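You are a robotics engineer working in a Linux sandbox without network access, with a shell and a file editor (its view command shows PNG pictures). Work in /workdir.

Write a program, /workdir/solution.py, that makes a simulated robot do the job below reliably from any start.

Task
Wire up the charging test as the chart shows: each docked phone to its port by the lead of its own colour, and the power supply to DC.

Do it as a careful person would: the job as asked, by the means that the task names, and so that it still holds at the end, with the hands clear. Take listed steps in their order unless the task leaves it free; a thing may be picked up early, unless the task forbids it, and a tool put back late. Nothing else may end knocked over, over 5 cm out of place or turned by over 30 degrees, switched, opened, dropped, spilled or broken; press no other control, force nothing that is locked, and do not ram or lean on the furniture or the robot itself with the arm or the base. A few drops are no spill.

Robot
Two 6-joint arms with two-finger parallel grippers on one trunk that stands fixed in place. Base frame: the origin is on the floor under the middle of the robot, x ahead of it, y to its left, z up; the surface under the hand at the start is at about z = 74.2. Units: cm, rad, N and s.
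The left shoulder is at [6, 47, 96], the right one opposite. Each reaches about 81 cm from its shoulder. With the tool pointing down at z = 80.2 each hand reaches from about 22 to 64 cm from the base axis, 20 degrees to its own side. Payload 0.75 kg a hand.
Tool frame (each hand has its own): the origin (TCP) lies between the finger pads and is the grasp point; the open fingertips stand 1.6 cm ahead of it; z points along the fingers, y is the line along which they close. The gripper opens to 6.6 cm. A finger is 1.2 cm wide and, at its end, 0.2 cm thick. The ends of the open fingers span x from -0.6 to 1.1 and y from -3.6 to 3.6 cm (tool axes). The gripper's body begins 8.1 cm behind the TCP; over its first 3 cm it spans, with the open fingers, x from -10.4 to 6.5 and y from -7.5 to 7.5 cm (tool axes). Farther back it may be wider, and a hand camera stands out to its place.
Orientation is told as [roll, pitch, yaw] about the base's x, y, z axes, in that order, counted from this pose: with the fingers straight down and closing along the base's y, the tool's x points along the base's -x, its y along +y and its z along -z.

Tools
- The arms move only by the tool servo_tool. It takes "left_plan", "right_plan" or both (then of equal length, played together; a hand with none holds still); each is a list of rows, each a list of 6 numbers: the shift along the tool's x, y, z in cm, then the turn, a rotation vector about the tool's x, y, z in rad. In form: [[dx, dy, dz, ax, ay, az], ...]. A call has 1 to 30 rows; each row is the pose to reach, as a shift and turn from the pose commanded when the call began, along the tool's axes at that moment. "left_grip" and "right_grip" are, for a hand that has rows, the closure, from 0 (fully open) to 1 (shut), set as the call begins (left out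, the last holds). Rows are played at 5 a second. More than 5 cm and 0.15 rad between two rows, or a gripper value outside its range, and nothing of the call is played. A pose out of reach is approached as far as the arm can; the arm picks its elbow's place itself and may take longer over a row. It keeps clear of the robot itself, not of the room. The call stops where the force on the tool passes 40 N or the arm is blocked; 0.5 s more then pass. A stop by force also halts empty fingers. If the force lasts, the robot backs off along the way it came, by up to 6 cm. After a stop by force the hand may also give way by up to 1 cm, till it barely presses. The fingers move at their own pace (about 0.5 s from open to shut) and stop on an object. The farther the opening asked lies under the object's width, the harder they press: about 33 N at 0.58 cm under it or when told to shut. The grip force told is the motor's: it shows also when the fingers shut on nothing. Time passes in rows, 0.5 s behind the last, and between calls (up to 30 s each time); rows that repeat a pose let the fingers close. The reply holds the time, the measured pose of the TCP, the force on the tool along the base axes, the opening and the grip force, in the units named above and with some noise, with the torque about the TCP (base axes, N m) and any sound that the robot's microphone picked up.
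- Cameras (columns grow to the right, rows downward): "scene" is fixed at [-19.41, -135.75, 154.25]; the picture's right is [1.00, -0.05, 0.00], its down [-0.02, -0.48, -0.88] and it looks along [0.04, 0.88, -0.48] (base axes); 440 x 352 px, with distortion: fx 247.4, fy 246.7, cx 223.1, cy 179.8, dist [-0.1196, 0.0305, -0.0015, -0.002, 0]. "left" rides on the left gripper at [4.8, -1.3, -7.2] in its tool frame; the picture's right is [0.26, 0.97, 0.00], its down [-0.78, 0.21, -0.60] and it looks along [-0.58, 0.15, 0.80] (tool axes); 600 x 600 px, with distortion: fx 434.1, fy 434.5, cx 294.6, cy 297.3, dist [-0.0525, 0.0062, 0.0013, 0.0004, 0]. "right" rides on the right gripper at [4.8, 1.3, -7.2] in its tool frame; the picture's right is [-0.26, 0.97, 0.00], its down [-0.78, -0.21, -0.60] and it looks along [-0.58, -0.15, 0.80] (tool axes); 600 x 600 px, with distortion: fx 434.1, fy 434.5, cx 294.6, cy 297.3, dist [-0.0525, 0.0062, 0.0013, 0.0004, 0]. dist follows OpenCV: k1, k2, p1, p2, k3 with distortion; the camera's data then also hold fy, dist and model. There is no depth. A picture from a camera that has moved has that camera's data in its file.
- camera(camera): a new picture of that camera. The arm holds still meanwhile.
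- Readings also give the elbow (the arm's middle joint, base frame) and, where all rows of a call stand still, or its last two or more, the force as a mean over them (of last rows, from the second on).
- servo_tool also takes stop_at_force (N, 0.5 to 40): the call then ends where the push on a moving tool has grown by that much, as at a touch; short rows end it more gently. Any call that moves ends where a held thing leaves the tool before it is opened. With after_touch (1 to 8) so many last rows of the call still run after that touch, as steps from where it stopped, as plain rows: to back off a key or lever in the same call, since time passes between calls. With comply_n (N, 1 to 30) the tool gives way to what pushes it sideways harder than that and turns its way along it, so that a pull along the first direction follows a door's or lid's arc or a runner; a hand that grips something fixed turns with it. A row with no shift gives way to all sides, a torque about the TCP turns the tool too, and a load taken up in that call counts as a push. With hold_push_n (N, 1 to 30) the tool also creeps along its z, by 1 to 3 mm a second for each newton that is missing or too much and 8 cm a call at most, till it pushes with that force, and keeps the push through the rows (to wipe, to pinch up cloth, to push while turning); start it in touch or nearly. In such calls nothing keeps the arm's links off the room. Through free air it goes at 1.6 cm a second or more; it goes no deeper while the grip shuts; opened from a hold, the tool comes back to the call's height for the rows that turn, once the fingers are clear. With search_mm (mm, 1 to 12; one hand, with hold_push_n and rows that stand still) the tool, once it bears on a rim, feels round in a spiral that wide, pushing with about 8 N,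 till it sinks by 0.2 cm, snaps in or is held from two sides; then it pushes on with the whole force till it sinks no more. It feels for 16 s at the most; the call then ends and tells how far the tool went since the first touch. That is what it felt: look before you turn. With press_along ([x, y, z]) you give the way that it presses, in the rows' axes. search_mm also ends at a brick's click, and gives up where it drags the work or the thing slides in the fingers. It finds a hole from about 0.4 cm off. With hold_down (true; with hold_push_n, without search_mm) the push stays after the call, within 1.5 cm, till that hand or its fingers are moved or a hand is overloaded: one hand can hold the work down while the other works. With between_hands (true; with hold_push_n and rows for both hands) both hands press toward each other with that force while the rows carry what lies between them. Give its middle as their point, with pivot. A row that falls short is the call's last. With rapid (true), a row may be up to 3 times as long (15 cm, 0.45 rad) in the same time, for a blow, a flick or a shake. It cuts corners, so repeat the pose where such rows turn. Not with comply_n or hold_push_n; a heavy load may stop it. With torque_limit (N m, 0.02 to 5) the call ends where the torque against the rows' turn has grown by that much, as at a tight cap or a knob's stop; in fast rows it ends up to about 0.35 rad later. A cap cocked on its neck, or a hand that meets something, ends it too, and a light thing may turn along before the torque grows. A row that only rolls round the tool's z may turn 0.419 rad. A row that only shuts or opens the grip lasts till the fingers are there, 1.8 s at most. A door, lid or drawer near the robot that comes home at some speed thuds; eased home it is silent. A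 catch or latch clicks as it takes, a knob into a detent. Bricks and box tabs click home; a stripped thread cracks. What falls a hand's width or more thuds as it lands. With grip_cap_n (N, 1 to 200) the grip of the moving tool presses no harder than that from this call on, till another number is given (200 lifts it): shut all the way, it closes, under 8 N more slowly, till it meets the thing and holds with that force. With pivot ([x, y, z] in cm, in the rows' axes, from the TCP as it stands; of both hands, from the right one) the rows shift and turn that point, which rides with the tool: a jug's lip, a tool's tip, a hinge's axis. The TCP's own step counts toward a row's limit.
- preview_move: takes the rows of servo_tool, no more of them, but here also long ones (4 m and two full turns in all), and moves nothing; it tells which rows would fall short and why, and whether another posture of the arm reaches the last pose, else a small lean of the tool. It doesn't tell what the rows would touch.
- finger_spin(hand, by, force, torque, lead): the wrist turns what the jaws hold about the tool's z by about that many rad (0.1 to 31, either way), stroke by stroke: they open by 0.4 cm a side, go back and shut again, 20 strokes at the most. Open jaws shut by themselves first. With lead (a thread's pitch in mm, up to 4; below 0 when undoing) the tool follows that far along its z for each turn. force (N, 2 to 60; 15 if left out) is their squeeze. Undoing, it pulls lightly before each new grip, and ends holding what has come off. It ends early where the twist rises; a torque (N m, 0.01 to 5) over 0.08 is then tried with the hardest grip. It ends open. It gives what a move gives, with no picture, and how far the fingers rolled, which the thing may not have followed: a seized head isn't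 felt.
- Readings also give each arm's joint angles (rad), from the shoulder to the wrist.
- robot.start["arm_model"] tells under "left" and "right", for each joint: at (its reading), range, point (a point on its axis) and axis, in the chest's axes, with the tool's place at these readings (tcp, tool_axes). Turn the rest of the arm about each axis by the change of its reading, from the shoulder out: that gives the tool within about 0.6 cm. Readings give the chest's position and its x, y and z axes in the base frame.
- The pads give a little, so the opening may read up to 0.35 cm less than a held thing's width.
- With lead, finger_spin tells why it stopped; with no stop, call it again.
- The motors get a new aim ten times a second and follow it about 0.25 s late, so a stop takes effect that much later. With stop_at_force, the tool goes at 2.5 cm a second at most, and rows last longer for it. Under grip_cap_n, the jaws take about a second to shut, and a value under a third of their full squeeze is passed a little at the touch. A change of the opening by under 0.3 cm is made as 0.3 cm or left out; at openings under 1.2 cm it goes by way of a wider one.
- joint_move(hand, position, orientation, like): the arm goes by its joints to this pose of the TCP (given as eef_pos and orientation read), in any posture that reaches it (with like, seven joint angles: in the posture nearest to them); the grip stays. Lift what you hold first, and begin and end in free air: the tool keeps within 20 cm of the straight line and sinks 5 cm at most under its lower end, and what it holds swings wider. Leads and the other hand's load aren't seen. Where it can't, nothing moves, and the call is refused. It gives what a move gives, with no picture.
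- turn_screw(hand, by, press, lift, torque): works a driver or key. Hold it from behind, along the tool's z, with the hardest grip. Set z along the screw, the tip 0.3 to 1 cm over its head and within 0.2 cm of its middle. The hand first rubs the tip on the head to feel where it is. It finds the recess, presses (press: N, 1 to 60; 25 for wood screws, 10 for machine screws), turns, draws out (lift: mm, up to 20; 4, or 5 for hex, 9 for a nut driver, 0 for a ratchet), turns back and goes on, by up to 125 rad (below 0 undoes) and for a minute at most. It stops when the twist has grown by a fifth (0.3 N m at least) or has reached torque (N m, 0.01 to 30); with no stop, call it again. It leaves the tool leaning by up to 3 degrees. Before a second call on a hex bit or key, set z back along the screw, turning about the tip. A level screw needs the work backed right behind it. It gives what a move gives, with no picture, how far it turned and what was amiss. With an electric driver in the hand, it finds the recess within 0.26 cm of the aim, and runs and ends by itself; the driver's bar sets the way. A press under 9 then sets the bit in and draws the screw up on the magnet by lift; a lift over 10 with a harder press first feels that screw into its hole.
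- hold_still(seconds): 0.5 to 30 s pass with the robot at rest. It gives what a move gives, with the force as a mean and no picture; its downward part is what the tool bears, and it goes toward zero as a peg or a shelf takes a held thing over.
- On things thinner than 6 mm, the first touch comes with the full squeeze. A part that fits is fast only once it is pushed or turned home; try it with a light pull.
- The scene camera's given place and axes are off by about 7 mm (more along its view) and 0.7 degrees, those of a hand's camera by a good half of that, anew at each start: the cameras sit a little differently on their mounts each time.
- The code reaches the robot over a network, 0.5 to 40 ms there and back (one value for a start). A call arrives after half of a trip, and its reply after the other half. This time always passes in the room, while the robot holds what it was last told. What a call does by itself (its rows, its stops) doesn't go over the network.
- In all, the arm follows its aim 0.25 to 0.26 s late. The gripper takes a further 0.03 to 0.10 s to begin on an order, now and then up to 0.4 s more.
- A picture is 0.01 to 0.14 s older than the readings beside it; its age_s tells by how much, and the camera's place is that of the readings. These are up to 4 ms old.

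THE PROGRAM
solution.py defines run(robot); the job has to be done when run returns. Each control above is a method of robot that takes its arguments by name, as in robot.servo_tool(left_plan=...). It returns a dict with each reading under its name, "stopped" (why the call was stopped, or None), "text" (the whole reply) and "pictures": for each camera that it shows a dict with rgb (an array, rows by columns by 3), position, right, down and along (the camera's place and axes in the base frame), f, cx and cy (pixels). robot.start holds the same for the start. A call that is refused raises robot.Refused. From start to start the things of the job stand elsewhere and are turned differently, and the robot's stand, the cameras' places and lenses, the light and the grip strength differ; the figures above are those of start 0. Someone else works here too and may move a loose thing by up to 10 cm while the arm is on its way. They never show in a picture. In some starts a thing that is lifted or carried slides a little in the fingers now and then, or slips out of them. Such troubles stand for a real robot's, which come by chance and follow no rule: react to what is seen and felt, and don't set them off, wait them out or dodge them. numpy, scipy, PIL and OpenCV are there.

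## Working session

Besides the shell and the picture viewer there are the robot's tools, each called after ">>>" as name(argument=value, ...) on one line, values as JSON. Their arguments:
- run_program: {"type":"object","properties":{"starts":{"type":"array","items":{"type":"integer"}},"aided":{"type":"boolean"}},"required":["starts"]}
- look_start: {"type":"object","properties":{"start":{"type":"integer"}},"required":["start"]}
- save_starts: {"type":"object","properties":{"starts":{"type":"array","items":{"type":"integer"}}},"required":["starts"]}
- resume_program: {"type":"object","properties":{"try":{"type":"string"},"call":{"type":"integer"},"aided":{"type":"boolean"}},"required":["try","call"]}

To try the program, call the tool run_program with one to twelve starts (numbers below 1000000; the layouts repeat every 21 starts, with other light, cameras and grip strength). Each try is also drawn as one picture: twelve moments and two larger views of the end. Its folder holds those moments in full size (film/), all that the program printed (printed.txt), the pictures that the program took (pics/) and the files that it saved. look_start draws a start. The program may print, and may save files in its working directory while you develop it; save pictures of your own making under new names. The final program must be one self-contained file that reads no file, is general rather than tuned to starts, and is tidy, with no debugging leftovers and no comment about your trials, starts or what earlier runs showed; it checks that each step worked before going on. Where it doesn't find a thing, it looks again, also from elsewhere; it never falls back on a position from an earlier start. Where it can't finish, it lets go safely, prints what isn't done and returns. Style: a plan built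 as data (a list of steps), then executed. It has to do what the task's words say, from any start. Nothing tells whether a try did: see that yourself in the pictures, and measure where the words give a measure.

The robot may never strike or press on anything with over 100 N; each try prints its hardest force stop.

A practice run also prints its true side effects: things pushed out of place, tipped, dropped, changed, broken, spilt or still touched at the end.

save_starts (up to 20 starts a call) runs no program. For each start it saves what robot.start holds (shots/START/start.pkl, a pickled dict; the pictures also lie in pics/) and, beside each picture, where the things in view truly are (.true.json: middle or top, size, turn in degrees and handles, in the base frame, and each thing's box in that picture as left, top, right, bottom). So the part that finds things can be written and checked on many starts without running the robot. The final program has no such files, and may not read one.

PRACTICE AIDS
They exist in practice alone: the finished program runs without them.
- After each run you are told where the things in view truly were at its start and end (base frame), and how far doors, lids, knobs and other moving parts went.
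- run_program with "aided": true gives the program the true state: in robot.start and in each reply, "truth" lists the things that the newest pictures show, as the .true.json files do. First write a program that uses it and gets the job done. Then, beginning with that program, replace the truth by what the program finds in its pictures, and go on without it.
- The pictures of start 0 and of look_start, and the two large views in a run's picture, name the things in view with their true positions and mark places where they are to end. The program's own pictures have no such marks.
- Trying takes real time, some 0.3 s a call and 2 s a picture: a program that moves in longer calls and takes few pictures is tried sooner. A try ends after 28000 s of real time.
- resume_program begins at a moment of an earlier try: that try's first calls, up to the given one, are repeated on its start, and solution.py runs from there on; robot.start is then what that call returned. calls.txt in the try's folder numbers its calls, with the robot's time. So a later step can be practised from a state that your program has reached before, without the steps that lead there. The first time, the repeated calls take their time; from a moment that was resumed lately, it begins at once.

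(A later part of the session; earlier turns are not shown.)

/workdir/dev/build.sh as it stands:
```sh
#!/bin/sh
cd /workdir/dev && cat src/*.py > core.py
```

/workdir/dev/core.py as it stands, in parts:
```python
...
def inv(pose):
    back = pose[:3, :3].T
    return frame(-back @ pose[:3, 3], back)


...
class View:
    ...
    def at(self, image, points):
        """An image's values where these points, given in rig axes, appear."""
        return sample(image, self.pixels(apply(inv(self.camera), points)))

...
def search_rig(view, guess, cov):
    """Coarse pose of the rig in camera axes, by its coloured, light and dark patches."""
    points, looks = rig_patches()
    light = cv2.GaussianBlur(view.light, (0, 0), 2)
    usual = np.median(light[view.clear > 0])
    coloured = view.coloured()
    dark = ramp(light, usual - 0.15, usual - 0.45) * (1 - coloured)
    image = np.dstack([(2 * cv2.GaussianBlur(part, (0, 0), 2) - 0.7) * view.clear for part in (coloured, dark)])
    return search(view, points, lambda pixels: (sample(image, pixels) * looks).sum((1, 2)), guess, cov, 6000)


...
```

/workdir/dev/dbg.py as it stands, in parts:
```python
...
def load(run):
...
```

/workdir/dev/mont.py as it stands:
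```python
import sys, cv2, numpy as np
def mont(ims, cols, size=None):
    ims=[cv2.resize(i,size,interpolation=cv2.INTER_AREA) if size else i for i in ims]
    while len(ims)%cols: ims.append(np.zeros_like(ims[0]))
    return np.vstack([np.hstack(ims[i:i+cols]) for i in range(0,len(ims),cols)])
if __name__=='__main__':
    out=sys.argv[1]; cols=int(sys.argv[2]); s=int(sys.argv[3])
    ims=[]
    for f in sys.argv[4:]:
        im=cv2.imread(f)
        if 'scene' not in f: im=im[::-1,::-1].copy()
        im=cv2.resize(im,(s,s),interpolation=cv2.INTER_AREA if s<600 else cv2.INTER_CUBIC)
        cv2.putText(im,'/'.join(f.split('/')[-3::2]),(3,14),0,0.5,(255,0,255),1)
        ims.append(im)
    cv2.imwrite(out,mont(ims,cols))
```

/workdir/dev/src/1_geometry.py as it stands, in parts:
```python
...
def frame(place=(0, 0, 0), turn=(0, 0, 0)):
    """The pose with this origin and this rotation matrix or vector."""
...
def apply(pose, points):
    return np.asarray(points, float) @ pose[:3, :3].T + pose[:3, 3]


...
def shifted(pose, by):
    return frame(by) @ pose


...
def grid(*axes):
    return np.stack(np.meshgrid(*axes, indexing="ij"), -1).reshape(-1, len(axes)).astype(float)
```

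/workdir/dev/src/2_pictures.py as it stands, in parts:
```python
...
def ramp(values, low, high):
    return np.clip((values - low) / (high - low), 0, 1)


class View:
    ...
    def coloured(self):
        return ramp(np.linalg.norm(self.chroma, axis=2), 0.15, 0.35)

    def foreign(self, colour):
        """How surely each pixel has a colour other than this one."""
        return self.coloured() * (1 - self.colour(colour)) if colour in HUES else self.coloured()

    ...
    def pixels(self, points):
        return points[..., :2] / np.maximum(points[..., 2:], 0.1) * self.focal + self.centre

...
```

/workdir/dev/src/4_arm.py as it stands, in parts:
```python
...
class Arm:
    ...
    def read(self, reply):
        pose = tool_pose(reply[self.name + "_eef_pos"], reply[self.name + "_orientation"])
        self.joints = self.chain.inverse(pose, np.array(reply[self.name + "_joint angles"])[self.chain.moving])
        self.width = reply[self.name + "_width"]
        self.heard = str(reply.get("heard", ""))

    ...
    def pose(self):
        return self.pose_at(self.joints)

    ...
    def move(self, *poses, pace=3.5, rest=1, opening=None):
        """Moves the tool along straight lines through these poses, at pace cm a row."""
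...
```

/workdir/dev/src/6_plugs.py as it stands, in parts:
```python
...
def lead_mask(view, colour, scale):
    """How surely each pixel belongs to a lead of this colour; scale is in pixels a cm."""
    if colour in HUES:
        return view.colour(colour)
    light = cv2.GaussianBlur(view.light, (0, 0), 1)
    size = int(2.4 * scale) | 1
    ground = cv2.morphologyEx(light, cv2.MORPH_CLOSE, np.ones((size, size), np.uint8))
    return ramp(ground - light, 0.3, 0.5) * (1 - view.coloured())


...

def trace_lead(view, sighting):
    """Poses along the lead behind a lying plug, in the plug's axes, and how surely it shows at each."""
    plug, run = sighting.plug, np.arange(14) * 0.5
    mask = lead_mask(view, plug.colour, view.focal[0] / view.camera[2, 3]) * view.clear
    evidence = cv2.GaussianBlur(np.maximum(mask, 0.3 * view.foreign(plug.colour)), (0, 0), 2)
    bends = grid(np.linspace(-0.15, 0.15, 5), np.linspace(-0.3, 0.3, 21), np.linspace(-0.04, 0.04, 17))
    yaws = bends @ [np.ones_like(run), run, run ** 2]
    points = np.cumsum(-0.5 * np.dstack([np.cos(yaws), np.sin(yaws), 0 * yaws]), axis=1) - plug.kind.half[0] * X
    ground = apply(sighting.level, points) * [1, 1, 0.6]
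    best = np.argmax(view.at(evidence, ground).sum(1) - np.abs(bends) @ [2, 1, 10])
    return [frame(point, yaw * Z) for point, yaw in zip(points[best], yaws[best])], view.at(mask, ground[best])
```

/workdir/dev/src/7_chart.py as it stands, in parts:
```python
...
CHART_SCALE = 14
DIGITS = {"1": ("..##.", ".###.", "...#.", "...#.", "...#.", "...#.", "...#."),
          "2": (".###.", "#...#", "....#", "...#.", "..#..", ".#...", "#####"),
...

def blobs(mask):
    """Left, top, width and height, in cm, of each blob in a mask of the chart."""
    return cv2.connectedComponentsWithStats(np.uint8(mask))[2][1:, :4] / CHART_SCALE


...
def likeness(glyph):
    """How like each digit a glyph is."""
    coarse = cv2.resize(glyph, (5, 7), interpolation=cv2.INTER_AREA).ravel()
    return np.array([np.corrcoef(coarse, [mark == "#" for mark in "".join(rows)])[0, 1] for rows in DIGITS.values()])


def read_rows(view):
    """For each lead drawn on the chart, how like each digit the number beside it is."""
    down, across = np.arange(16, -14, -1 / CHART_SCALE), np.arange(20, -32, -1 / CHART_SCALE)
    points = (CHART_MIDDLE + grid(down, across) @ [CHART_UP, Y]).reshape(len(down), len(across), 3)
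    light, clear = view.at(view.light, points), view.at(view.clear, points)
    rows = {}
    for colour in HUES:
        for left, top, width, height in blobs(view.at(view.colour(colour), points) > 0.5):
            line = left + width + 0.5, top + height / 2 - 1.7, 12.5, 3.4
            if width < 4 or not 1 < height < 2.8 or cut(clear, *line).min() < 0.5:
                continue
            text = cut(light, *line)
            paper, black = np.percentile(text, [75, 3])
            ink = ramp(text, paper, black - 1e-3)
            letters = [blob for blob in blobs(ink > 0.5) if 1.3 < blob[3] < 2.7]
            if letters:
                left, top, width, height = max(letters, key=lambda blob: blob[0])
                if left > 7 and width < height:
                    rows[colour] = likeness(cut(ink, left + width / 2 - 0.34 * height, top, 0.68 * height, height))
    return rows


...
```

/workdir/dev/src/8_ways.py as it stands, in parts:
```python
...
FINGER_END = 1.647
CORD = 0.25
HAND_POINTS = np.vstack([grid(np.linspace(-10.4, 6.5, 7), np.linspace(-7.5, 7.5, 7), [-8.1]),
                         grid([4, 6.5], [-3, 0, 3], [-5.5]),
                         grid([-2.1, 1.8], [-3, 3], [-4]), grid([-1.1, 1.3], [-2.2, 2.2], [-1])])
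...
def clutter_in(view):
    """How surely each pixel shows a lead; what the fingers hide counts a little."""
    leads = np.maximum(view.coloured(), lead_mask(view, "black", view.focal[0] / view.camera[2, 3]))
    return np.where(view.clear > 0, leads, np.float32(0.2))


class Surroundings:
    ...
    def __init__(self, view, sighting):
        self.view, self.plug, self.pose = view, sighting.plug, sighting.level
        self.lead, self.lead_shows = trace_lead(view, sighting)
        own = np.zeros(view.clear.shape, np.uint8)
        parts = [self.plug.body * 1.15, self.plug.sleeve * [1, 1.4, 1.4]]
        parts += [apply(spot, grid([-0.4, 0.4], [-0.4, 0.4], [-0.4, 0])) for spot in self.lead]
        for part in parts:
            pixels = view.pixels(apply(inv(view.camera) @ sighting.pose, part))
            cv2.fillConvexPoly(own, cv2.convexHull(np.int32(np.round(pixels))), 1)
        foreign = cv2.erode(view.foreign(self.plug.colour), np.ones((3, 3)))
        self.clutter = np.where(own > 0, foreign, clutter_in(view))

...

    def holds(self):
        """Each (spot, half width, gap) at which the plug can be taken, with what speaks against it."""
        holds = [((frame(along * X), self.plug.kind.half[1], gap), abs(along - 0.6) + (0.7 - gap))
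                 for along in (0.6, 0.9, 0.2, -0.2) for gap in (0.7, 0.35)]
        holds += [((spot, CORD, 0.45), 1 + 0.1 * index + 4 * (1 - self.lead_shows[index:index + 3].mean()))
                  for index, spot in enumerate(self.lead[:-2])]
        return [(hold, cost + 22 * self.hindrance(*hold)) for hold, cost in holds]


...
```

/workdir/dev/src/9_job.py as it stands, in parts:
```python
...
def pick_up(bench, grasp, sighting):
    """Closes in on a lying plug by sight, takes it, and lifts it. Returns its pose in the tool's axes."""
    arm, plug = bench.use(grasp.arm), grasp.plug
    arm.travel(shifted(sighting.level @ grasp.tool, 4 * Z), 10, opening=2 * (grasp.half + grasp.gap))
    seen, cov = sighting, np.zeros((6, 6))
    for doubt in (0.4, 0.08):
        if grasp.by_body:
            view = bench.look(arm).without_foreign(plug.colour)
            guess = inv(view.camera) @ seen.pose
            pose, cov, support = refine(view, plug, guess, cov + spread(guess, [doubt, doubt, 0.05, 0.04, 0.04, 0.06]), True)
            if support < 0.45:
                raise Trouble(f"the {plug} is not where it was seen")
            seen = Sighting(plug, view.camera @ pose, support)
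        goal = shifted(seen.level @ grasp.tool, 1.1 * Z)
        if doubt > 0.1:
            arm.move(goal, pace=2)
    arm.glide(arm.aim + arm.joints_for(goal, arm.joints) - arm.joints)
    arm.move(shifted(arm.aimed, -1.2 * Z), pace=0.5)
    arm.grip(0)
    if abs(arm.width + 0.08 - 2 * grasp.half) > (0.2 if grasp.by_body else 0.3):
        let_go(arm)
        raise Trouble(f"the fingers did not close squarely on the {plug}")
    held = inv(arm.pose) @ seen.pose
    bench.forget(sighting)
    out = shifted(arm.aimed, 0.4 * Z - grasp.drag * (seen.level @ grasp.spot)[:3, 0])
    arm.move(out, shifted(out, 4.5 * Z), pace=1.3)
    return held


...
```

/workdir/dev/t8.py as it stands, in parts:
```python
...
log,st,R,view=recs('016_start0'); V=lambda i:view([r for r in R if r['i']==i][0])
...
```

```bash
cd /workdir/dev; python3 - <<'E'
p='src/7_chart.py'; s=open(p).read()
a=s.index("DIGITS ="); b=s.index("def blobs")
s=s[:a]+'''DIGITS = "1234"
GLYPHS = ("..###..  .#####.  ...###.  .#####.",
          "####...  ##..###  ..####.  ##...##",
          "...#...  #....##  ..####.  .....##",
          "...#...  .....##  .##.##.  ....##.",
          "...#...  ....##.  .#..##.  ..####.",
          "...#...  ...##..  ##..##.  ....###",
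          "...#...  ..##...  #...##.  .....##",
          "...#...  .##....  #######  #....##",
          "..###..  ###....  ....##.  ###.###",
          "#######  #######  ....##.  .#####.")


'''+s[b:]
rows=[("..###..",".#####.",".#####.","...###."),
("####...","##..###","##...##","..####."),
("#.###..","#....##",".....##","..####."),
("..###..",".....##","....##.",".##.##."),
("..###..","....##.","..####.",".#..##."),
("..###..","...##..","....###","##..##."),
("..###..","..##...",".....##","#...##."),
("..###..",".##....","#....##","#######"),
("..###..","###....","###.###","....##."),
("#######","#######",".#####.","....##.")]
rows[1]=(".####..",)+rows[1][1:]
a=s.index("GLYPHS ="); b=s.index("def blobs")
s=s[:a]+"GLYPHS = ("+",\n          ".join('"'+"  ".join(r)+'"' for r in rows)+")\n\n\n"+s[b:]
a=s.index("    coarse = cv2.resize"); b=s.index("def read_rows")
s=s[:a]+'''    coarse = cv2.resize(glyph, (7, 10), interpolation=cv2.INTER_AREA).ravel()
    digits = zip(*(row.split() for row in GLYPHS))
    return np.array([np.corrcoef(coarse, [mark == "#" for mark in "".join(rows)])[0, 1] for rows in digits])


'''+s[b:]
open(p,'w').write(s)
E
sh build.sh; python3 t8.py
```

```text
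{'red': array([ 0.3 ,  0.81,  0.34, -0.04]), 'yellow': array([ 0.84,  0.16, -0.04, -0.08]), 'green': array([-0.13, -0.22,  0.11,  0.84]), 'blue': array([-0.11,  0.47,  0.86,  0.  ])}
{'red': array([9., 0., 0., 0.]), 'yellow': array([0., 0., 9., 0.]), 'green': array([0.  , 7.77, 0.  , 0.  ]), 'blue': array([0., 0., 0., 9.])}
['blue slim plug into the blue phone', 'yellow wide plug into port 1', 'red slim plug into the red phone', 'red wide plug into port 2', 'blue wide plug into port 3', 'yellow slim plug into the yellow phone', 'green wide plug into port 4', 'green slim plug into the green phone', 'black round plug into the supply', 'black round plug into port DC']
red slim [('red slim plug', array([-4.15,  2.58,  0.39]), np.float64(0.46))]
left 36.0 [0.2 0. ] 0.7 4.195 True [1.46 1.76 2.16 2.36 1.59 1.9  1.92 2.26 5.12 4.14 2.17 1.3  1.4  1.5  1.6  1.7  1.8  1.9  2.   2.49] 0.1975688934326172 168
blue slim [('blue slim plug', array([-12.56,  -0.7 ,   0.42]), np.float32(0.59))]
right 29.999999999999996 [0.9 0. ] 0.7 0.0 True [3.66 4.29 3.29 4.03 6.11 6.54 8.53 8.58 9.14 6.36 6.16 6.01 5.54 4.78 4.2  4.59 4.88 3.91 2.37 3.43] 0.2224738597869873 159
yellow wide [('yellow slim plug', array([-11.91,  10.71,   0.41]), np.float32(0.93)), ('yellow wide plug', array([-14.17,   1.6 ,   0.59]), np.float64(0.89))]
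left 29.999999999999996 [-0.2 -0. ] 0.7 4.945 True [3.07 2.41 4.26 3.57 2.21 1.96 1.69 1.79 1.29 1.11 1.2  1.3  1.55 2.22 3.78 5.73 7.88 7.49 6.   6.1 ] 0.20128440856933594 128
black round plug into the s [('black round plug', array([ -9.18, -32.17,   0.5 ]), np.float32(0.88))]
right 36.0 [0.6 0. ] 0.7 0.0 True [0.02 0.49 0.34 0.75 0.42 0.87 0.81 1.25 1.   1.1  1.2  1.3  1.4  1.5  1.6  1.7  3.13 4.57 6.   6.1 ] 0.5634968280792236 196
```

View /workdir/dev/z.png

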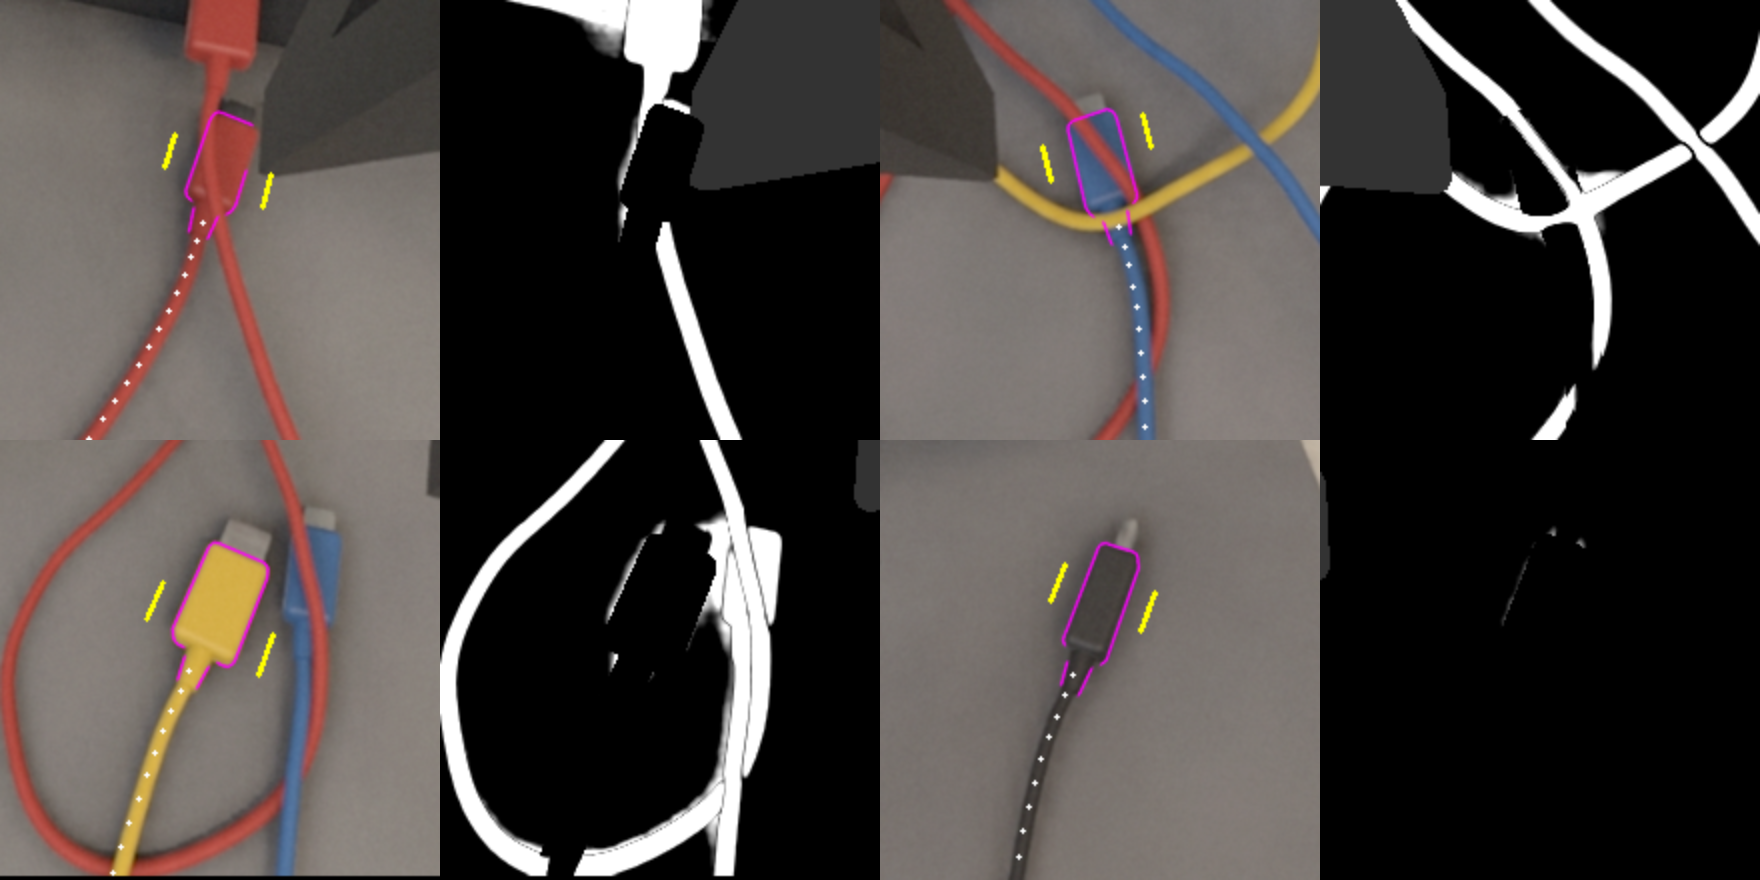

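```bash
cd /workdir/dev; python3 - <<'E'
p='src/6_plugs.py'; s=open(p).read()
s=s.replace('''    ground = cv2.morphologyEx(light, cv2.MORPH_CLOSE, np.ones((size, size), np.uint8))
    return ramp(ground - light, 0.3, 0.5) * (1 - view.coloured())''','''    coloured = view.coloured()
    ground = cv2.morphologyEx(light - cv2.dilate(coloured, np.ones((3, 3))), cv2.MORPH_CLOSE, np.ones((size, size)))
    return ramp(ground - light, 0.3, 0.5) * (1 - coloured)''')
a=s.index("def trace_lead")
s=s[:a]+'''def trace_lead(view, sighting):
    """Poses along the lead behind a lying plug, in the plug's axes, and how surely it shows at each."""
    plug, turns = sighting.plug, np.linspace(-0.2, 0.2, 9)
    mask = lead_mask(view, plug.colour, view.focal[0] / view.camera[2, 3]) * view.clear
    evidence = cv2.GaussianBlur(np.maximum(mask, 0.3 * view.foreign(plug.colour)), (0, 0), 2)
    yaws, scores = np.zeros((1, 1)), np.zeros(1)
    for _ in range(20):
        turn = np.tile(turns, len(yaws))
        yaws = np.repeat(yaws, len(turns), axis=0)
        yaws = np.c_[yaws, yaws[:, -1] + turn]
        points = np.cumsum(-0.5 * np.dstack([np.cos(yaws), np.sin(yaws), 0 * yaws])[:, 1:], axis=1) - plug.kind.half[0] * X
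        ground = apply(sighting.level, points) * [1, 1, 0.6]
        scores = np.repeat(scores, len(turns)) + view.at(evidence, ground[:, -1]) - 5 * turn ** 2
        keep = np.argsort(-scores)[:400]
        yaws, scores = yaws[keep], scores[keep]
    spots = [frame(point, yaw * Z) for point, yaw in zip(points[keep[0]], yaws[0, 1:])]
    return spots, view.at(mask, ground[keep[0]])


'''
open(p,'w').write(s)
p='src/8_ways.py'; s=open(p).read()
a=s.index("        own = np.zeros(view.clear"); b=s.index("    def holds(self)")
s=s[:a]+'''        to_camera = inv(view.camera) @ sighting.pose

        def filled(*clouds):
            image = np.zeros(view.clear.shape, np.uint8)
            for cloud in clouds:
                cv2.fillConvexPoly(image, cv2.convexHull(np.int32(np.round(view.pixels(apply(to_camera, cloud))))), 1)
            return image > 0

        cord = grid([-0.4, 0.4], [-0.35, 0.35], [-0.35, 0])
        own = filled(self.plug.body * 1.15, self.plug.sleeve * [1, 1.3, 1.3], *(apply(spot, cord) for spot in self.lead))
        self.clutter = np.where(own, cv2.erode(view.foreign(self.plug.colour), np.ones((2, 2))), clutter_in(view))
        alike = lead_mask(view, self.plug.colour, view.focal[0] / view.camera[2, 3]) * view.clear > 0.5
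        touching = np.uint8(alike & ~own & filled(self.plug.body * [1.9, 1.8, 1.5]))
        touching = cv2.findNonZero(cv2.erode(touching, np.ones((4, 4))))
        if touching is not None:
            cv2.fillConvexPoly(self.clutter, cv2.convexHull(touching), 1)

    def clutter_at(self, points):
        return self.view.at(self.clutter, apply(self.pose, points))

    def hindrance(self, spot, half, gap):
        """How much lies where the fingers would come down, and how much would be caught between them."""
        lengthwise = np.linspace(-1.8, 0.2, 11)
        weights = np.where(lengthwise > -1.1, 1, 0.3)
        beside, between = (self.clutter_at(apply(spot, grid(lengthwise, np.linspace(-1, 1, 17) * reach, [0]))).reshape(11, -1)
                           for reach in (half + gap + 0.2, half))
        return (20 * beside.mean(1) + 5 * ramp(between.mean(1), 0.08, 0.25)) @ weights / weights.sum()

    def drag(self, spot):
        """How far the plug must be drawn back to come out from under what lies ahead of this spot."""
        line = [(x, 0, 0) for x in np.arange(-1.4, self.plug.nose[0, 3], 0.2)] + [pose[:3, 3] for pose in self.lead]
        line = np.array([point for point in line if point[0] > spot[0, 3] - 0.5])
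        across = np.linspace(-1, 1, 9)[:, None] * (self.plug.kind.half[1] + 0.2) * Y
        if self.clutter_at(line[:, None] + across).mean(1).max() < 0.2:
            return 0.0
        return min(self.plug.nose[0, 3] - spot[0, 3] + 2.5, max((self.pose @ spot)[0, 3] - MAT_FRONT, 2))

'''+s[b:]
s=s.replace("cost + 22 * self.hindrance(*hold)","cost + self.hindrance(*hold)").replace("CORD = 0.25\n","CORD = 0.25\nMAT_FRONT = -25\n")
open(p,'w').write(s)
p='src/9_job.py'; s=open(p).read()
s=s.replace("    arm.move(out, shifted(out, 4.5 * Z), pace=1.3)","    arm.move(out, shifted(out, (4.5 + 0.6 * max(-grasp.spot[0, 3], 0)) * Z), pace=1.3)")
open(p,'w').write(s)
E
sh build.sh; python3 t8.py | tail -8
```

```text
red slim [('red slim plug', array([-4.15,  2.58,  0.39]), np.float64(0.46))]
left 10.0 [-6.25  0.42] 0.45 10.644535800896048 False [ 9.57 10.94 10.37 11.69  9.37 10.69  9.39 10.73  5.34  4.01  2.1   1.34  1.4   1.5   1.6   1.7   1.8   1.9   2.    2.1   2.2   2.3   2.4   2.5   2.6   4.03] 0.2751471996307373 168
blue slim [('blue slim plug', array([-12.56,  -0.7 ,   0.42]), np.float32(0.59))]
right 10.0 [-6.74  0.55] 0.45 5.680738258939883 False [ 8.41  9.22  8.24  9.18 10.21 10.7  12.18 12.5   9.88  6.05  6.46  6.77  6.02  5.06  5.44  5.94  5.96  3.73  2.24  3.43  4.87  6.3   6.4   6.5   6.6   6.7 ] 0.3047182559967041 159
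yellow wide [('yellow slim plug', array([-11.91,  10.71,   0.41]), np.float32(0.93)), ('yellow wide plug', array([-14.17,   1.6 ,   0.59]), np.float64(0.89))]
left 29.999999999999996 [0.2 0. ] 0.7 4.545 True [1.14 0.74 2.28 1.64 0.68 0.76 0.83 1.15 1.   1.1  1.2  1.3  1.51 2.31 3.62 5.78 7.83 8.12 6.   6.1  6.2  6.3  6.4  6.5  6.6  6.7 ] 0.3067185878753662 128
black round plug into the s [('black round plug', array([ -9.18, -32.17,   0.5 ]), np.float32(0.88))]
right 36.0 [0.6 0. ] 0.7 0.0 True [0.02 0.48 0.33 0.74 0.42 0.86 0.81 1.24 1.   1.1  1.2  1.3  1.4  1.5  1.6  1.7  3.13 4.57 6.   6.1  6.2  6.3  6.4  6.5  6.6  6.7 ] 0.6977198123931885 196
```

>>> run_program(starts=[0,2,5])

```text
start 0: the program ran to its end; ended at 572 s after 470 calls; force stops 0; side effects: none; picture: runs/017_start0/film.png
truly, at the start (base frame, cm): red lead middle [38.0, -4.5, 74.4]; red slim plug middle [49.9, -3.6, 74.6], turned -108.0 degrees; red wide plug middle [47.2, -12.2, 74.6], turned -108.0 degrees; green lead middle [35.2, 26.4, 74.4]; green slim plug middle [46.9, 28.8, 74.6], turned -100.0 degrees; green wide plug middle [45.4, 20.0, 74.6], turned -100.0 degrees; yellow lead middle [31.2, 4.6, 74.3]; yellow slim plug middle [43.2, 5.4, 74.6], turned -109.0 degrees; yellow wide plug middle [40.0, -3.4, 74.7], turned -107.0 degrees; blue lead middle [28.0, -13.7, 74.3]; blue slim plug middle [38.3, -7.6, 74.6], turned -83.0 degrees; blue wide plug middle [39.5, -16.7, 74.6], turned -82.0 degrees; black lead middle [35.1, -27.1, 74.4]; black round plug middle [46.5, -30.9, 74.7], turned -131.0 degrees; black round plug middle [40.7, -37.7, 74.7], turned -131.0 degrees; docked phone middle [58.7, -21.9, 77.6], turned -97.0 degrees
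truly, at the end (base frame, cm): red lead middle [43.9, 7.3, 75.8]; red slim plug middle [55.2, 16.7, 77.6], turned -92.0 degrees; red wide plug middle [52.9, -3.1, 77.4], turned -95.0 degrees; green lead middle [42.8, 0.7, 75.8]; green slim plug middle [54.2, 7.9, 77.6], turned -98.0 degrees; green wide plug middle [52.1, -9.9, 77.4], turned -98.0 degrees; yellow lead middle [43.8, -9.0, 76.9]; yellow wide plug middle [53.4, 0.5, 77.4], turned -97.0 degrees; blue lead middle [45.1, -15.2, 75.3]; blue wide plug middle [52.4, -6.5, 77.4], turned -96.0 degrees; black lead middle [41.0, -25.6, 75.8]; black round plug middle [48.3, -39.7, 77.4], turned -98.0 degrees; short parts rest middle [49.6, 43.7, 74.8], turned -97.0 degrees; phone battery middle [52.8, 40.7, 75.7], turned -97.0 degrees; freshly glued phone middle [40.8, -67.5, 76.1], turned -97.0 degrees; docked phone middle [57.6, -30.8, 78.2], turned -97.0 degrees

start 2: the program ran to its end; ended at 677 s after 502 calls; force stops 1, the hardest at 40 N; side effects: none; picture: runs/017_start2/film.png
truly, at the start (base frame, cm): red lead middle [37.0, 9.4, 74.5]; red slim plug middle [48.8, 10.7, 74.6], turned -106.0 degrees; red wide plug middle [46.5, 2.1, 74.6], turned -106.0 degrees; green lead middle [26.2, 27.8, 74.1]; green slim plug middle [31.5, 38.5, 74.6], turned -49.0 degrees; green wide plug middle [37.5, 31.8, 74.6], turned -49.0 degrees; yellow lead middle [32.7, 17.5, 74.5]; yellow slim plug middle [40.5, 26.7, 74.6], turned -63.0 degrees; yellow wide plug middle [44.5, 18.6, 74.7], turned -61.0 degrees; blue lead middle [34.2, 1.3, 74.5]; blue slim plug middle [45.2, 6.0, 74.6], turned -89.0 degrees; blue wide plug middle [45.4, -3.0, 74.6], turned -90.0 degrees; black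 lead middle [39.2, -19.3, 74.4]; black round plug middle [50.6, -15.4, 74.7], turned -93.0 degrees; docked phone middle [64.0, -3.9, 77.6], turned -82.0 degrees; docked phone middle [65.4, -12.8, 77.6], turned -82.0 degrees
truly, at the end (base frame, cm): red lead middle [42.1, 19.5, 76.9]; red slim plug middle [50.4, 32.5, 77.6], turned -79.0 degrees; red wide plug middle [53.4, 12.8, 77.4], turned -82.0 degrees; green lead middle [46.3, 11.2, 76.6]; green slim plug middle [51.7, 23.6, 77.6], turned -78.0 degrees; green wide plug middle [54.5, 5.8, 77.4], turned -82.0 degrees; yellow lead middle [41.7, 10.4, 76.3]; yellow wide plug middle [53.0, 16.2, 77.4], turned -82.0 degrees; blue lead middle [48.8, -1.9, 76.4]; blue wide plug middle [53.9, 9.3, 77.4], turned -82.0 degrees; black lead middle [46.2, -9.6, 75.2]; short parts rest middle [37.7, 56.9, 74.8], turned -82.0 degrees; docked phone middle [58.4, 33.7, 77.6], turned -82.0 degrees; freshly glued phone middle [59.1, -52.6, 76.1], turned -82.0 degrees; docked phone middle [59.8, 24.8, 77.6], turned -82.0 degrees; end stop middle [60.1, -63.1, 75.0], turned -82.0 degrees
277 yellow slim plug into the yellow phone: the fingers did not close squarely on the yellow slim plug
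283 yellow slim plug into the yellow phone: the yellow slim plug is not where it was seen
289 yellow slim plug into the yellow phone: the yellow slim plug is not where it was seen
295 yellow slim plug into the yellow phone: the yellow slim plug is not where it was seen
502 Not done: yellow slim plug into the yellow phone
502 Not done: black round plug into port DC

start 5: the program ran to its end; ended at 720 s after 559 calls; force stops 0; side effects: none; picture: runs/017_start5/film.png
truly, at the start (base frame, cm): red lead middle [34.2, -0.1, 74.5]; red slim plug middle [44.4, 5.9, 74.6], turned -80.0 degrees; red wide plug middle [45.9, -2.9, 74.6], turned -81.0 degrees; green lead middle [45.2, 27.9, 74.4]; green slim plug middle [56.6, 24.3, 74.6], turned -129.0 degrees; green wide plug middle [50.9, 17.4, 74.6], turned -130.0 degrees; yellow lead middle [36.6, 6.4, 74.4]; yellow slim plug middle [47.9, 10.2, 74.6], turned -93.0 degrees; yellow wide plug middle [47.4, 1.2, 74.6], turned -94.0 degrees; blue lead middle [32.9, -22.1, 74.4]; blue slim plug middle [44.5, -19.6, 74.6], turned -100.0 degrees; blue wide plug middle [43.0, -28.4, 74.6], turned -100.0 degrees; black lead middle [26.0, -19.4, 74.4]; black round plug middle [37.1, -23.7, 74.7], turned -133.0 degrees; black round plug middle [31.0, -30.3, 74.7], turned -133.0 degrees; docked phone middle [56.4, -24.5, 77.6], turned -99.0 degrees
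truly, at the end (base frame, cm): red lead middle [40.4, -7.7, 75.5]; red slim plug middle [44.0, 3.4, 74.9], turned -45.0 degrees; red wide plug middle [51.4, -5.5, 77.4], turned -98.0 degrees; green lead middle [41.5, -0.9, 75.9]; green slim plug middle [53.2, 5.5, 77.6], turned -100.0 degrees; yellow lead middle [38.5, -12.8, 75.5]; yellow wide plug middle [40.0, -0.4, 74.7], turned -59.0 degrees; blue lead middle [42.0, -20.6, 76.3]; blue slim plug middle [47.0, -32.0, 77.6], turned -101.0 degrees; black lead middle [35.9, -16.9, 75.2]; black round plug middle [38.4, -24.7, 74.7], turned -151.0 degrees; short parts rest middle [50.0, 41.4, 74.8], turned -99.0 degrees; phone battery middle [53.0, 38.3, 75.7], turned -99.0 degrees; docked phone middle [55.0, -33.4, 77.6], turned -99.0 degrees; freshly glued phone middle [36.7, -69.4, 76.1], turned -99.0 degrees; docked phone middle [56.4, -24.5, 77.6], turned -99.0 degrees
418 red slim plug into the red phone: the red slim plug is not where it was seen
426 red slim plug into the red phone: the red slim plug is not where it was seen
434 red slim plug into the red phone: the red slim plug is not where it was seen
486 black round plug into port DC: the fingers did not close squarely on the black round plug
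547 black round plug into the supply: the black round plug is nowhere to be seen
559 Not done: yellow wide plug into port 1
559 Not done: red slim plug into the red phone
559 Not done: black round plug into the supply
```

```bash
cd /workdir; cat > dev/lg.sh <<'E'
#!/bin/sh
# lg.sh RUN [from to]: compact log
awk -v a=${2:-0} -v b=${3:-99999} '$1>=a && $1<=b' /workdir/runs/$1*/out.txt | grep -v "   fit\|heard snap\|rows" | sed 's/  */ /g; s/ plug//g; s/np.float64//g' | cut -c1-${W:-170}
E
chmod +x dev/lg.sh; dev/lg.sh 017_start2 19 | grep -v "gripped\|approach True"
```

```text
 20 PLAN {'red': 23.5, 'yellow': -14.5, 'green': 14.5, 'blue': -23.5} {'red': '2', 'yellow': '1', 'green': '4', 'blue': '3'} ['blue slim', 'yellow wide', 'red slim', 'red
 20 == STEP blue slim into the blue phone
 23 seen blue slim -10.4 -2.0 -7 (0.99) blue wide -11.7 -10.9 -8 (0.99)
 25 pick left tilt 30 spot [0.6 0. ] gap 0.7 drag 0.0 [-10.38 -1.98 0.41 -1.73 0.54 -6.96]
 33 set down [-16. -14. 0.39 0. 0. -28.65] 1.2
 37 == STEP blue slim into the blue phone
 40 seen blue slim -15.9 -14.0 -47 (1.00) blue wide -11.7 -10.8 -8 (0.91)
 40 pick right tilt 30 spot [0.6 0. ] gap 0.7 drag 0.0 [-15.9 -13.97 0.39 -0.53 0.7 -46.64]
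 67 push True 4:0.14,-0.00,0.04 8:0.23,0.01,0.02 12:0.40,0.01,0.06 15:0.74,-0.02,0.17
 71 == STEP yellow wide into port 1
 74 seen yellow slim -12.0 19.0 19 (0.97) yellow wide -9.3 10.4 20 (0.95)
 74 pick left tilt 30 spot [0.6 0. ] gap 0.7 drag 0.0 [-9.29 10.38 0.51 2.31 -0.62 20.18]
 104 push True 4:0.05,-0.07,0.03 8:0.18,-0.05,0.03 12:0.33,-0.02,0.02 15:0.39,-0.01,0.01 17:0.42,-0.01,0.01 19:0.72,-0.00,0.03 19:0.86,-0.02,0.03
 108 == STEP red slim into the red phone
 110 seen red slim -6.0 2.3 -24 (0.95) red wide -9.8 -5.9 -25 (0.48)
 110 pick left tilt 30 spot [0.6 0. ] gap 0.7 drag 0.0 [ -6.04 2.3 0.39 -0.68 0.26 -23.93]
 138 push True 4:0.10,-0.10,-0.02 8:0.23,-0.03,-0.02 12:0.29,-0.02,-0.02 15:0.62,0.02,0.04
 142 == STEP red wide into port 2
 144 seen red wide -9.5 -5.6 -55 (0.98)
 144 pick left tilt 30 spot [0.6 0. ] gap 0.7 drag 0.0 [ -9.49 -5.59 0.44 -0.26 0.21 -54.96]
 173 push True 4:0.14,-0.02,0.06 8:0.27,-0.02,0.04 12:0.41,0.00,0.03 15:0.49,-0.01,0.03 15:0.50,-0.02,0.02 17:0.82,0.03,0.04
 177 == STEP blue wide into port 3
 180 seen blue wide -11.7 -11.6 46 (1.00)
 182 pick right tilt 30 spot [0.6 0. ] gap 0.7 drag 0.0 [-11.71 -11.64 0.43 0.13 0.24 45.91]
 190 set down [-12. -1. 0.44 0. 0. 28.65] 1.61
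 194 == STEP blue wide into port 3
 197 seen blue wide -12.4 -1.7 64 (0.95)
 200 pick right tilt 30 spot [0.6 0. ] gap 0.7 drag 0.0 [-12.41 -1.72 0.44 0.07 -0.56 63.77]
 208 set down [-17. 0. 0.44 0. 0. 28.65] 1.58
 212 == STEP blue wide into port 3
 215 seen blue wide -17.6 -1.1 70 (0.96)
 215 pick left tilt 22 spot [0.9 0. ] gap 0.7 drag 0.0 [-17.59 -1.15 0.44 0.15 -0.51 70.18]
 244 push True 4:0.02,-0.07,-0.00 8:0.18,-0.01,0.00 12:0.36,0.00,-0.01 15:0.37,-0.01,-0.02 17:0.39,0.00,-0.02 19-1:0.76,0.04,0.00
 248 == STEP yellow slim into the yellow phone
 250 seen yellow slim -12.1 19.2 10 (0.73)
 252 pick left tilt 10 spot [-2.29 -0.05] gap 0.45 drag 6.7 [-12.07 19.2 0.41 -1.27 -0.64 9.74]
 258 set down [-15. -10. 0.39 0. 0. -28.65] 0.17
 262 == STEP yellow slim into the yellow phone
 265 seen yellow slim -15.4 -10.9 -47 (0.72)
 268 pick left tilt 30 spot [0.6 0. ] gap 0.7 drag 0.0 [-15.44 -10.85 0.42 -0.39 -0.81 -47.41]
 277 !! yellow slim into the yellow phone: the fingers did not close squarely on the yellow slim
 277 == STEP yellow slim into the yellow phone
 279 seen yellow slim -15.5 -11.0 -55 (0.38)
 281 pick left tilt 30 spot [0.6 0. ] gap 0.7 drag 0.0 [-15.45 -11. 0.39 0.46 -0.89 -54.75]
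 283 !! yellow slim into the yellow phone: the yellow slim is not where it was seen
 283 == STEP yellow slim into the yellow phone
 285 seen yellow slim -15.5 -11.0 -55 (0.37)
 287 pick left tilt 30 spot [0.6 0. ] gap 0.7 drag 0.0 [-15.46 -11. 0.39 0.58 -0.72 -54.75]
 289 !! yellow slim into the yellow phone: the yellow slim is not where it was seen
 289 == STEP yellow slim into the yellow phone
 291 seen yellow slim -15.5 -11.0 -55 (0.38)
 293 pick left tilt 30 spot [0.6 0. ] gap 0.7 drag 0.0 [-15.46 -10.99 0.4 0.58 -0.79 -54.8 ]
 295 !! yellow slim into the yellow phone: the yellow slim is not where it was seen
 295 == STEP green slim into the green phone
 297 seen green slim -19.1 32.0 33 (0.96)
 297 pick left tilt 30 spot [0.6 0. ] gap 0.7 drag 0.0 [-19.08 31.99 0.39 0.42 0.51 32.67]
 325 push True 4:0.13,-0.12,-0.06 8:0.14,-0.11,-0.07 12:0.28,-0.08,-0.06 15:0.58,-0.02,-0.01
 329 == STEP green wide into port 4
 331 seen green wide -13.9 24.0 74 (0.97)
 331 pick left tilt 30 spot [0.6 0. ] gap 0.7 drag 0.0 [-13.87 24.03 0.46 -0.01 -0.15 73.86]
 360 push True 4:0.09,-0.07,0.02 8:0.26,-0.05,0.02 12:0.43,-0.04,0.03 15:0.48,-0.05,0.02 17:0.49,-0.03,0.01 19-2:0.88,-0.05,0.02
 364 == STEP black round into the supply
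 367 seen black round -8.4 -23.8 -11 (0.89) black round -10.1 -32.6 -11 (0.87)
 367 pick right tilt 30 spot [0.6 0. ] gap 0.7 drag 0.0 [-10.14 -32.62 0.49 -0.35 0.39 -11.34]
 397 push True 4:0.16,0.02,-0.01 8:0.34,0.04,-0.00 12:0.51,0.05,0.02 15:0.56,0.06,0.01 17:0.68,0.07,-0.01 17:0.84,0.05,-0.04 17:1.00,0.05,-0.01
 401 == STEP black round into port DC
 403 seen black round -8.4 -23.8 -11 (0.88)
 405 pick right tilt 30 spot [0.6 0. ] gap 0.7 drag 0.0 [ -8.37 -23.82 0.5 -1.11 0.26 -11.26]
 413 set down [-19. 3. 0.5 0. 0. 28.65] 1.1
 417 == STEP black round into port DC
 420 seen black round -19.4 0.1 70 (0.77)
 423 pick right tilt 30 spot [0.6 0. ] gap 0.7 drag 4.3 [-19.37 0.05 0.59 4.38 -1.01 70.48]
 431 set down [-19. 5. 0.5 0. 0. 28.65] 1.1
 435 == STEP black round into port DC
 438 seen black round -19.3 0.0 86 (0.60)
 441 pick right tilt 30 spot [0.6 0. ] gap 0.7 drag 4.3 [-19.33 0.03 0.5 -4.38 -1.11 85.75]
 449 set down [-19. 5. 0.5 0. 0. 28.65] 1.08
 453 == STEP black round into port DC
 456 seen black round -18.9 0.0 78 (0.78)
 459 pick right tilt 30 spot [0.6 0. ] gap 0.7 drag 4.3 [-18.88 0.03 0.46 -2.45 -1.3 77.83]
 467 set down [-19. 5. 0.5 0. 0. 28.65] 1.1
 471 == STEP black round into port DC
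 474 seen black round -17.3 0.4 72 (0.68)
 477 pick right tilt 30 spot [0.6 0. ] gap 0.35 drag 4.3 [-17.34 0.41 0.54 2.75 -1.05 72.21]
 485 set down [-19. 5. 0.5 0. 0. 28.65] 1.1
 488 STOP stopped in row 2 (right hand): the force on the tool passed its limit at 40 N (the readings are from
 502 !! Not done: yellow slim into the yellow phone
 502 !! Not done: black round into port DC
```

```bash
cd /workdir; dev/lg.sh 017_start5 19 | grep -v "gripped\|approach True\|push True"
```

```text
 31 PLAN {'red': 23.5, 'yellow': -14.5, 'green': 14.5, 'blue': -23.5} {'yellow': '1', 'blue': '3', 'green': '4', 'red': '2'} ['red wide', 'yellow wide', 'blue wide', 'blu
 31 == STEP red wide into port 2
 34 seen red wide -7.2 4.9 18 (0.97) red slim -10.0 13.5 19 (0.68)
 34 pick right tilt 30 spot [0.6 0. ] gap 0.7 drag 0.0 [-7.21 4.92 0.45 1.24 0.63 18.49]
 65 == STEP yellow wide into port 1
 68 seen yellow wide -6.4 9.3 6 (0.95) yellow slim -7.3 18.3 6 (0.93)
 70 pick left tilt 30 spot [0.6 0. ] gap 0.7 drag 0.0 [-6.42 9.33 0.53 3.01 -0.15 5.81]
 78 set down [-12. 21. 0.44 0. 0. 5.81] 1.57
 82 == STEP yellow wide into port 1
 84 seen yellow wide -11.9 21.4 58 (0.94) yellow slim -7.3 18.2 6 (0.93)
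 86 pick left tilt 30 spot [0.6 0. ] gap 0.7 drag 0.0 [-11.93 21.39 0.53 0.52 -0.3 57.55]
 94 set down [-14. 25. 0.44 0. 0. 22.92] 1.57
 98 == STEP yellow wide into port 1
 100 seen yellow wide -14.2 24.1 71 (0.90)
 102 pick left tilt 30 spot [0.6 0. ] gap 0.7 drag 0.0 [-14.21 24.12 0.53 0.41 -0.21 71.39]
 110 set down [-10. 22. 0.44 0. 0. 22.92] 1.57
 114 == STEP yellow wide into port 1
 116 seen yellow slim -7.3 18.3 6 (0.96) yellow wide -10.2 22.0 43 (0.92)
 118 pick left tilt 30 spot [0.6 0. ] gap 0.7 drag 0.0 [-10.22 22.03 0.52 1.22 -0.13 42.58]
 126 set down [-14. 25. 0.44 0. 0. 22.92] 1.57
 130 == STEP yellow wide into port 1
 132 seen yellow wide -14.0 24.7 70 (0.91)
 134 pick left tilt 30 spot [0.6 0. ] gap 0.7 drag 0.0 [-14.04 24.73 0.54 0.08 0.2 70.3 ]
 142 set down [-9. 23. 0.44 0. 0. 22.92] 1.57
 146 == STEP blue wide into port 3
 149 seen blue slim -5.8 -11.6 -0 (1.00) blue wide -5.9 -20.6 -1 (1.00)
 149 pick right tilt 30 spot [0.6 0. ] gap 0.7 drag 0.0 [ -5.93 -20.57 0.46 0.22 1.4 -0.76]
 180 == STEP blue slim into the blue phone
 182 seen blue slim -6.0 -11.5 -11 (0.97)
 182 pick right tilt 30 spot [0.6 0. ] gap 0.7 drag 0.0 [ -6. -11.47 0.39 -1.53 1.02 -10.54]
 214 == STEP yellow slim into the yellow phone
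 217 seen yellow slim -7.3 18.3 6 (0.95) yellow wide -9.1 23.0 37 (0.90)
 219 pick left tilt 30 spot [0.6 0. ] gap 0.7 drag 0.0 [-7.33 18.27 0.47 3.42 -0.24 5.92]
 227 set down [-16. -4. 0.39 0. 0. -28.65] 1.19
 231 == STEP yellow slim into the yellow phone
 234 seen yellow slim -15.7 -4.1 -54 (0.96)
 234 pick right tilt 30 spot [0.6 0. ] gap 0.7 drag 0.0 [-15.72 -4.09 0.45 -1.17 0.32 -54.23]
 265 == STEP green wide into port 4
 268 seen green wide -5.6 26.1 -30 (0.95) green slim -1.1 33.9 -30 (0.88)
 270 pick left tilt 30 spot [0.6 0. ] gap 0.7 drag 0.0 [ -5.63 26.14 0.49 -1.64 -0.03 -30.02]
 278 set down [-16. 3. 0.44 0. 0. -28.65] 1.57
 282 == STEP green wide into port 4
 285 seen green wide -15.8 3.1 -57 (0.96)
 288 pick left tilt 30 spot [0.6 0. ] gap 0.7 drag 0.0 [-15.8 3.1 0.45 -0.15 -0.35 -57.49]
 296 set down [-18. -1. 0.44 0. 0. -28.65] 1.57
 300 == STEP green wide into port 4
 303 seen green wide -17.7 -0.8 -57 (0.95)
 303 pick right tilt 30 spot [0.6 0. ] gap 0.7 drag 0.0 [-17.7 -0.83 0.44 -0.01 -0. -56.92]
 332 approach False [-0.04 0.15 -0.02] slack 11.4
 352 approach False [-0.05 0.17 -0.1 ] slack 11.3
 374 == STEP red slim into the red phone
 377 seen red slim -10.1 10.0 83 (0.80)
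 380 pick right tilt 10 spot [-2.29 -0.05] gap 0.45 drag 6.7 [-10.1 9.98 0.38 0.28 0.17 82.67]
 386 set down [-17. 10. 0.39 0. 0. 28.65] 0.2
 390 == STEP red slim into the red phone
 393 seen red slim -16.4 10.2 107 (0.99)
 396 pick right tilt 30 spot [0.6 0. ] gap 0.7 drag 0.0 [-16.44 10.2 0.44 0.2 0.81 106.98]
 404 set down [-10. 11. 0.39 0. 0. 28.65] 1.19
 408 == STEP red slim into the red phone
 411 seen red slim -9.7 10.7 61 (0.68)
 414 pick right tilt 30 spot [0.6 0. ] gap 0.7 drag 0.0 [-9.69 10.69 0.4 0.83 1.69 60.63]
 418 !! red slim into the red phone: the red slim is not where it was seen
 418 == STEP red slim into the red phone
 420 seen red slim -9.7 10.7 60 (0.68)
 422 pick right tilt 30 spot [0.6 0. ] gap 0.7 drag 0.0 [-9.68 10.71 0.4 1.09 1.69 59.53]
 426 !! red slim into the red phone: the red slim is not where it was seen
 426 == STEP red slim into the red phone
 428 seen red slim -9.7 10.7 60 (0.68)
 430 pick right tilt 30 spot [0.6 0. ] gap 0.7 drag 0.0 [-9.68 10.71 0.4 1.08 1.7 59.69]
 434 !! red slim into the red phone: the red slim is not where it was seen
 434 == STEP green slim into the green phone
 441 seen green slim -9.6 19.9 43 (0.94)
 443 seen green slim -9.6 19.9 42 (0.94)
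 443 pick left tilt 30 spot [0.6 0. ] gap 0.7 drag 0.0 [-9.62 19.94 0.39 0.37 0.69 42.43]
 474 == STEP black round into port DC
 477 seen black round -17.4 -24.1 -35 (0.65) black round 1.3 -29.6 149 (0.50) black round -11.1 -17.4 -36 (0.48)
 479 pick right tilt 10 spot [-1.91 0.02] gap 0.45 drag 6.0 [-17.41 -24.08 0.57 -5.51 1.35 -35.41]
 486 !! black round into port DC: the fingers did not close squarely on the black round
 486 == STEP black round into port DC
 488 seen black round -17.4 -24.1 -29 (0.91) black round 1.3 -29.1 163 (0.37)
 488 pick right tilt 30 spot [0.6 0. ] gap 0.7 drag 0.0 [-17.42 -24.08 0.48 -0.52 0.93 -29.1 ]
 522 == STEP black round into the supply
 524 seen black round -3.2 -40.5 -180 (0.35)
 526 seen black round -11.0 -17.2 -51 (0.41)
 528 seen black round -11.5 -40.5 179 (0.31) black round -16.8 -40.5 179 (0.31) black round -3.6 -40.4 -4 (0.30)
 530 seen black round 1.5 -29.0 175 (0.48)
 534 seen black round -10.9 -17.2 -54 (0.51) black round 1.2 -29.9 145 (0.37)
 543 seen black round -0.3 22.4 -92 (0.30)
 545 seen black round -14.9 54.5 179 (0.48) black round -8.5 45.1 -90 (0.38) black round -8.5 48.0 90 (0.36)
 547 seen black round -3.4 48.1 90 (0.36) black round -4.3 44.2 -2 (0.34) black round -7.9 45.0 -87 (0.30)
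 547 !! black round into the supply: the black round is nowhere to be seen
 559 !! Not done: yellow wide into port 1
 559 !! Not done: red slim into the red phone
 559 !! Not done: black round into the supply
```

```bash
cd /workdir/dev; python3 - <<'E'
from dbg import *
log,st,pic=load('017_start2')
for i in list(range(484,491))+[432,433,450,451,468,469]:
    n,k,o=log[i]; print(i,n,len(k.get('right_plan',[])),o.get('right_eef_pos'),o.get('right_orientation'),o.get('right_ft_force'),o.get('right_width'),o.get('right_joint angles'))
E
python3 show.py 017_start2 6 330 250 265 269-272 279 283; cp z.png z1.png;  python3 show.py 017_start5 6 330 411 416-418 477 488 526; python3 -c "
import cv2,numpy as np
cv2.imwrite('z.png',np.vstack([cv2.imread('z1.png'),cv2.imread('z.png')]))"
```

```text
484 servo_tool 4 [37.94, 6.37, 75.93] [0.085, -0.506, 1.288] [-0.2, -1.2, 2.1] 1.1 [0.955, 0.941, 0.0, 1.173, 0.426, 0.614, -0.654]
485 servo_tool 9 [36.71, 2.07, 79.04] [0.096, -0.487, 1.279] [2.8, 3.2, -3.1] 1.1 [0.925, 0.759, 0.0, 1.417, 0.469, 0.588, -0.723]
486 servo_tool 9 [39.55, 7.77, 77.6] [-0.005, -0.466, 0.539] [0.6, -12.3, 0.9] 1.1 [1.096, 1.019, 0.0, 0.935, -0.339, 0.817, 0.745]
487 servo_tool 8 [40.05, 8.45, 75.85] [-0.031, -0.476, 0.506] [4.9, -20.5, 4.5] 1.1 [1.108, 1.112, 0.0, 0.813, -0.382, 0.871, 0.805]
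488 servo_tool 4 [38.84, 9.56, 75.86] [-0.01, -0.48, 0.503] [5.2, 2.9, -1.7] 1.58 [1.129, 1.119, 0.0, 0.798, -0.374, 0.867, 0.82]
489 servo_tool 8 [37.08, 8.34, 82.77] [-0.026, -0.465, 0.513] [4.3, 6.5, -1.6] 2.02 [1.15, 0.929, 0.0, 0.932, -0.361, 0.946, 0.806]
490 servo_tool 15 [29.13, -41.96, 100.08] [0.045, 0.039, -0.064] [1.9, 1.1, 0.7] 6.6 [0.169, -0.367, 0.0, 2.142, 0.054, 1.393, 0.225]
432 servo_tool 9 [39.74, 7.81, 77.64] [-0.013, -0.464, 0.541] [1.1, -12.4, 0.8] 1.1 [1.096, 1.028, 0.0, 0.915, -0.34, 0.833, 0.74]
433 servo_tool 9 [39.98, 8.41, 75.83] [-0.038, -0.471, 0.509] [3.7, -21.3, 5.9] 1.1 [1.11, 1.11, 0.0, 0.813, -0.382, 0.878, 0.805]
450 servo_tool 12 [39.69, 7.81, 77.75] [-0.007, -0.471, 0.536] [3.0, -9.9, 0.4] 1.1 [1.096, 1.021, 0.0, 0.927, -0.344, 0.822, 0.749]
451 servo_tool 9 [40.1, 8.5, 75.97] [-0.032, -0.48, 0.506] [3.8, -20.7, 5.9] 1.1 [1.108, 1.108, 0.0, 0.819, -0.387, 0.866, 0.81]
468 servo_tool 10 [39.62, 7.8, 77.7] [-0.011, -0.468, 0.539] [1.2, -12.8, 1.4] 1.1 [1.098, 1.021, 0.0, 0.927, -0.344, 0.826, 0.749]
469 servo_tool 9 [39.94, 8.45, 75.82] [-0.037, -0.475, 0.51] [4.8, -19.9, 4.7] 1.13 [1.11, 1.11, 0.0, 0.815, -0.386, 0.873, 0.806]
[250, 265, 270, 272, 279, 283]
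[411, 416, 418, 477, 488, 526]
```

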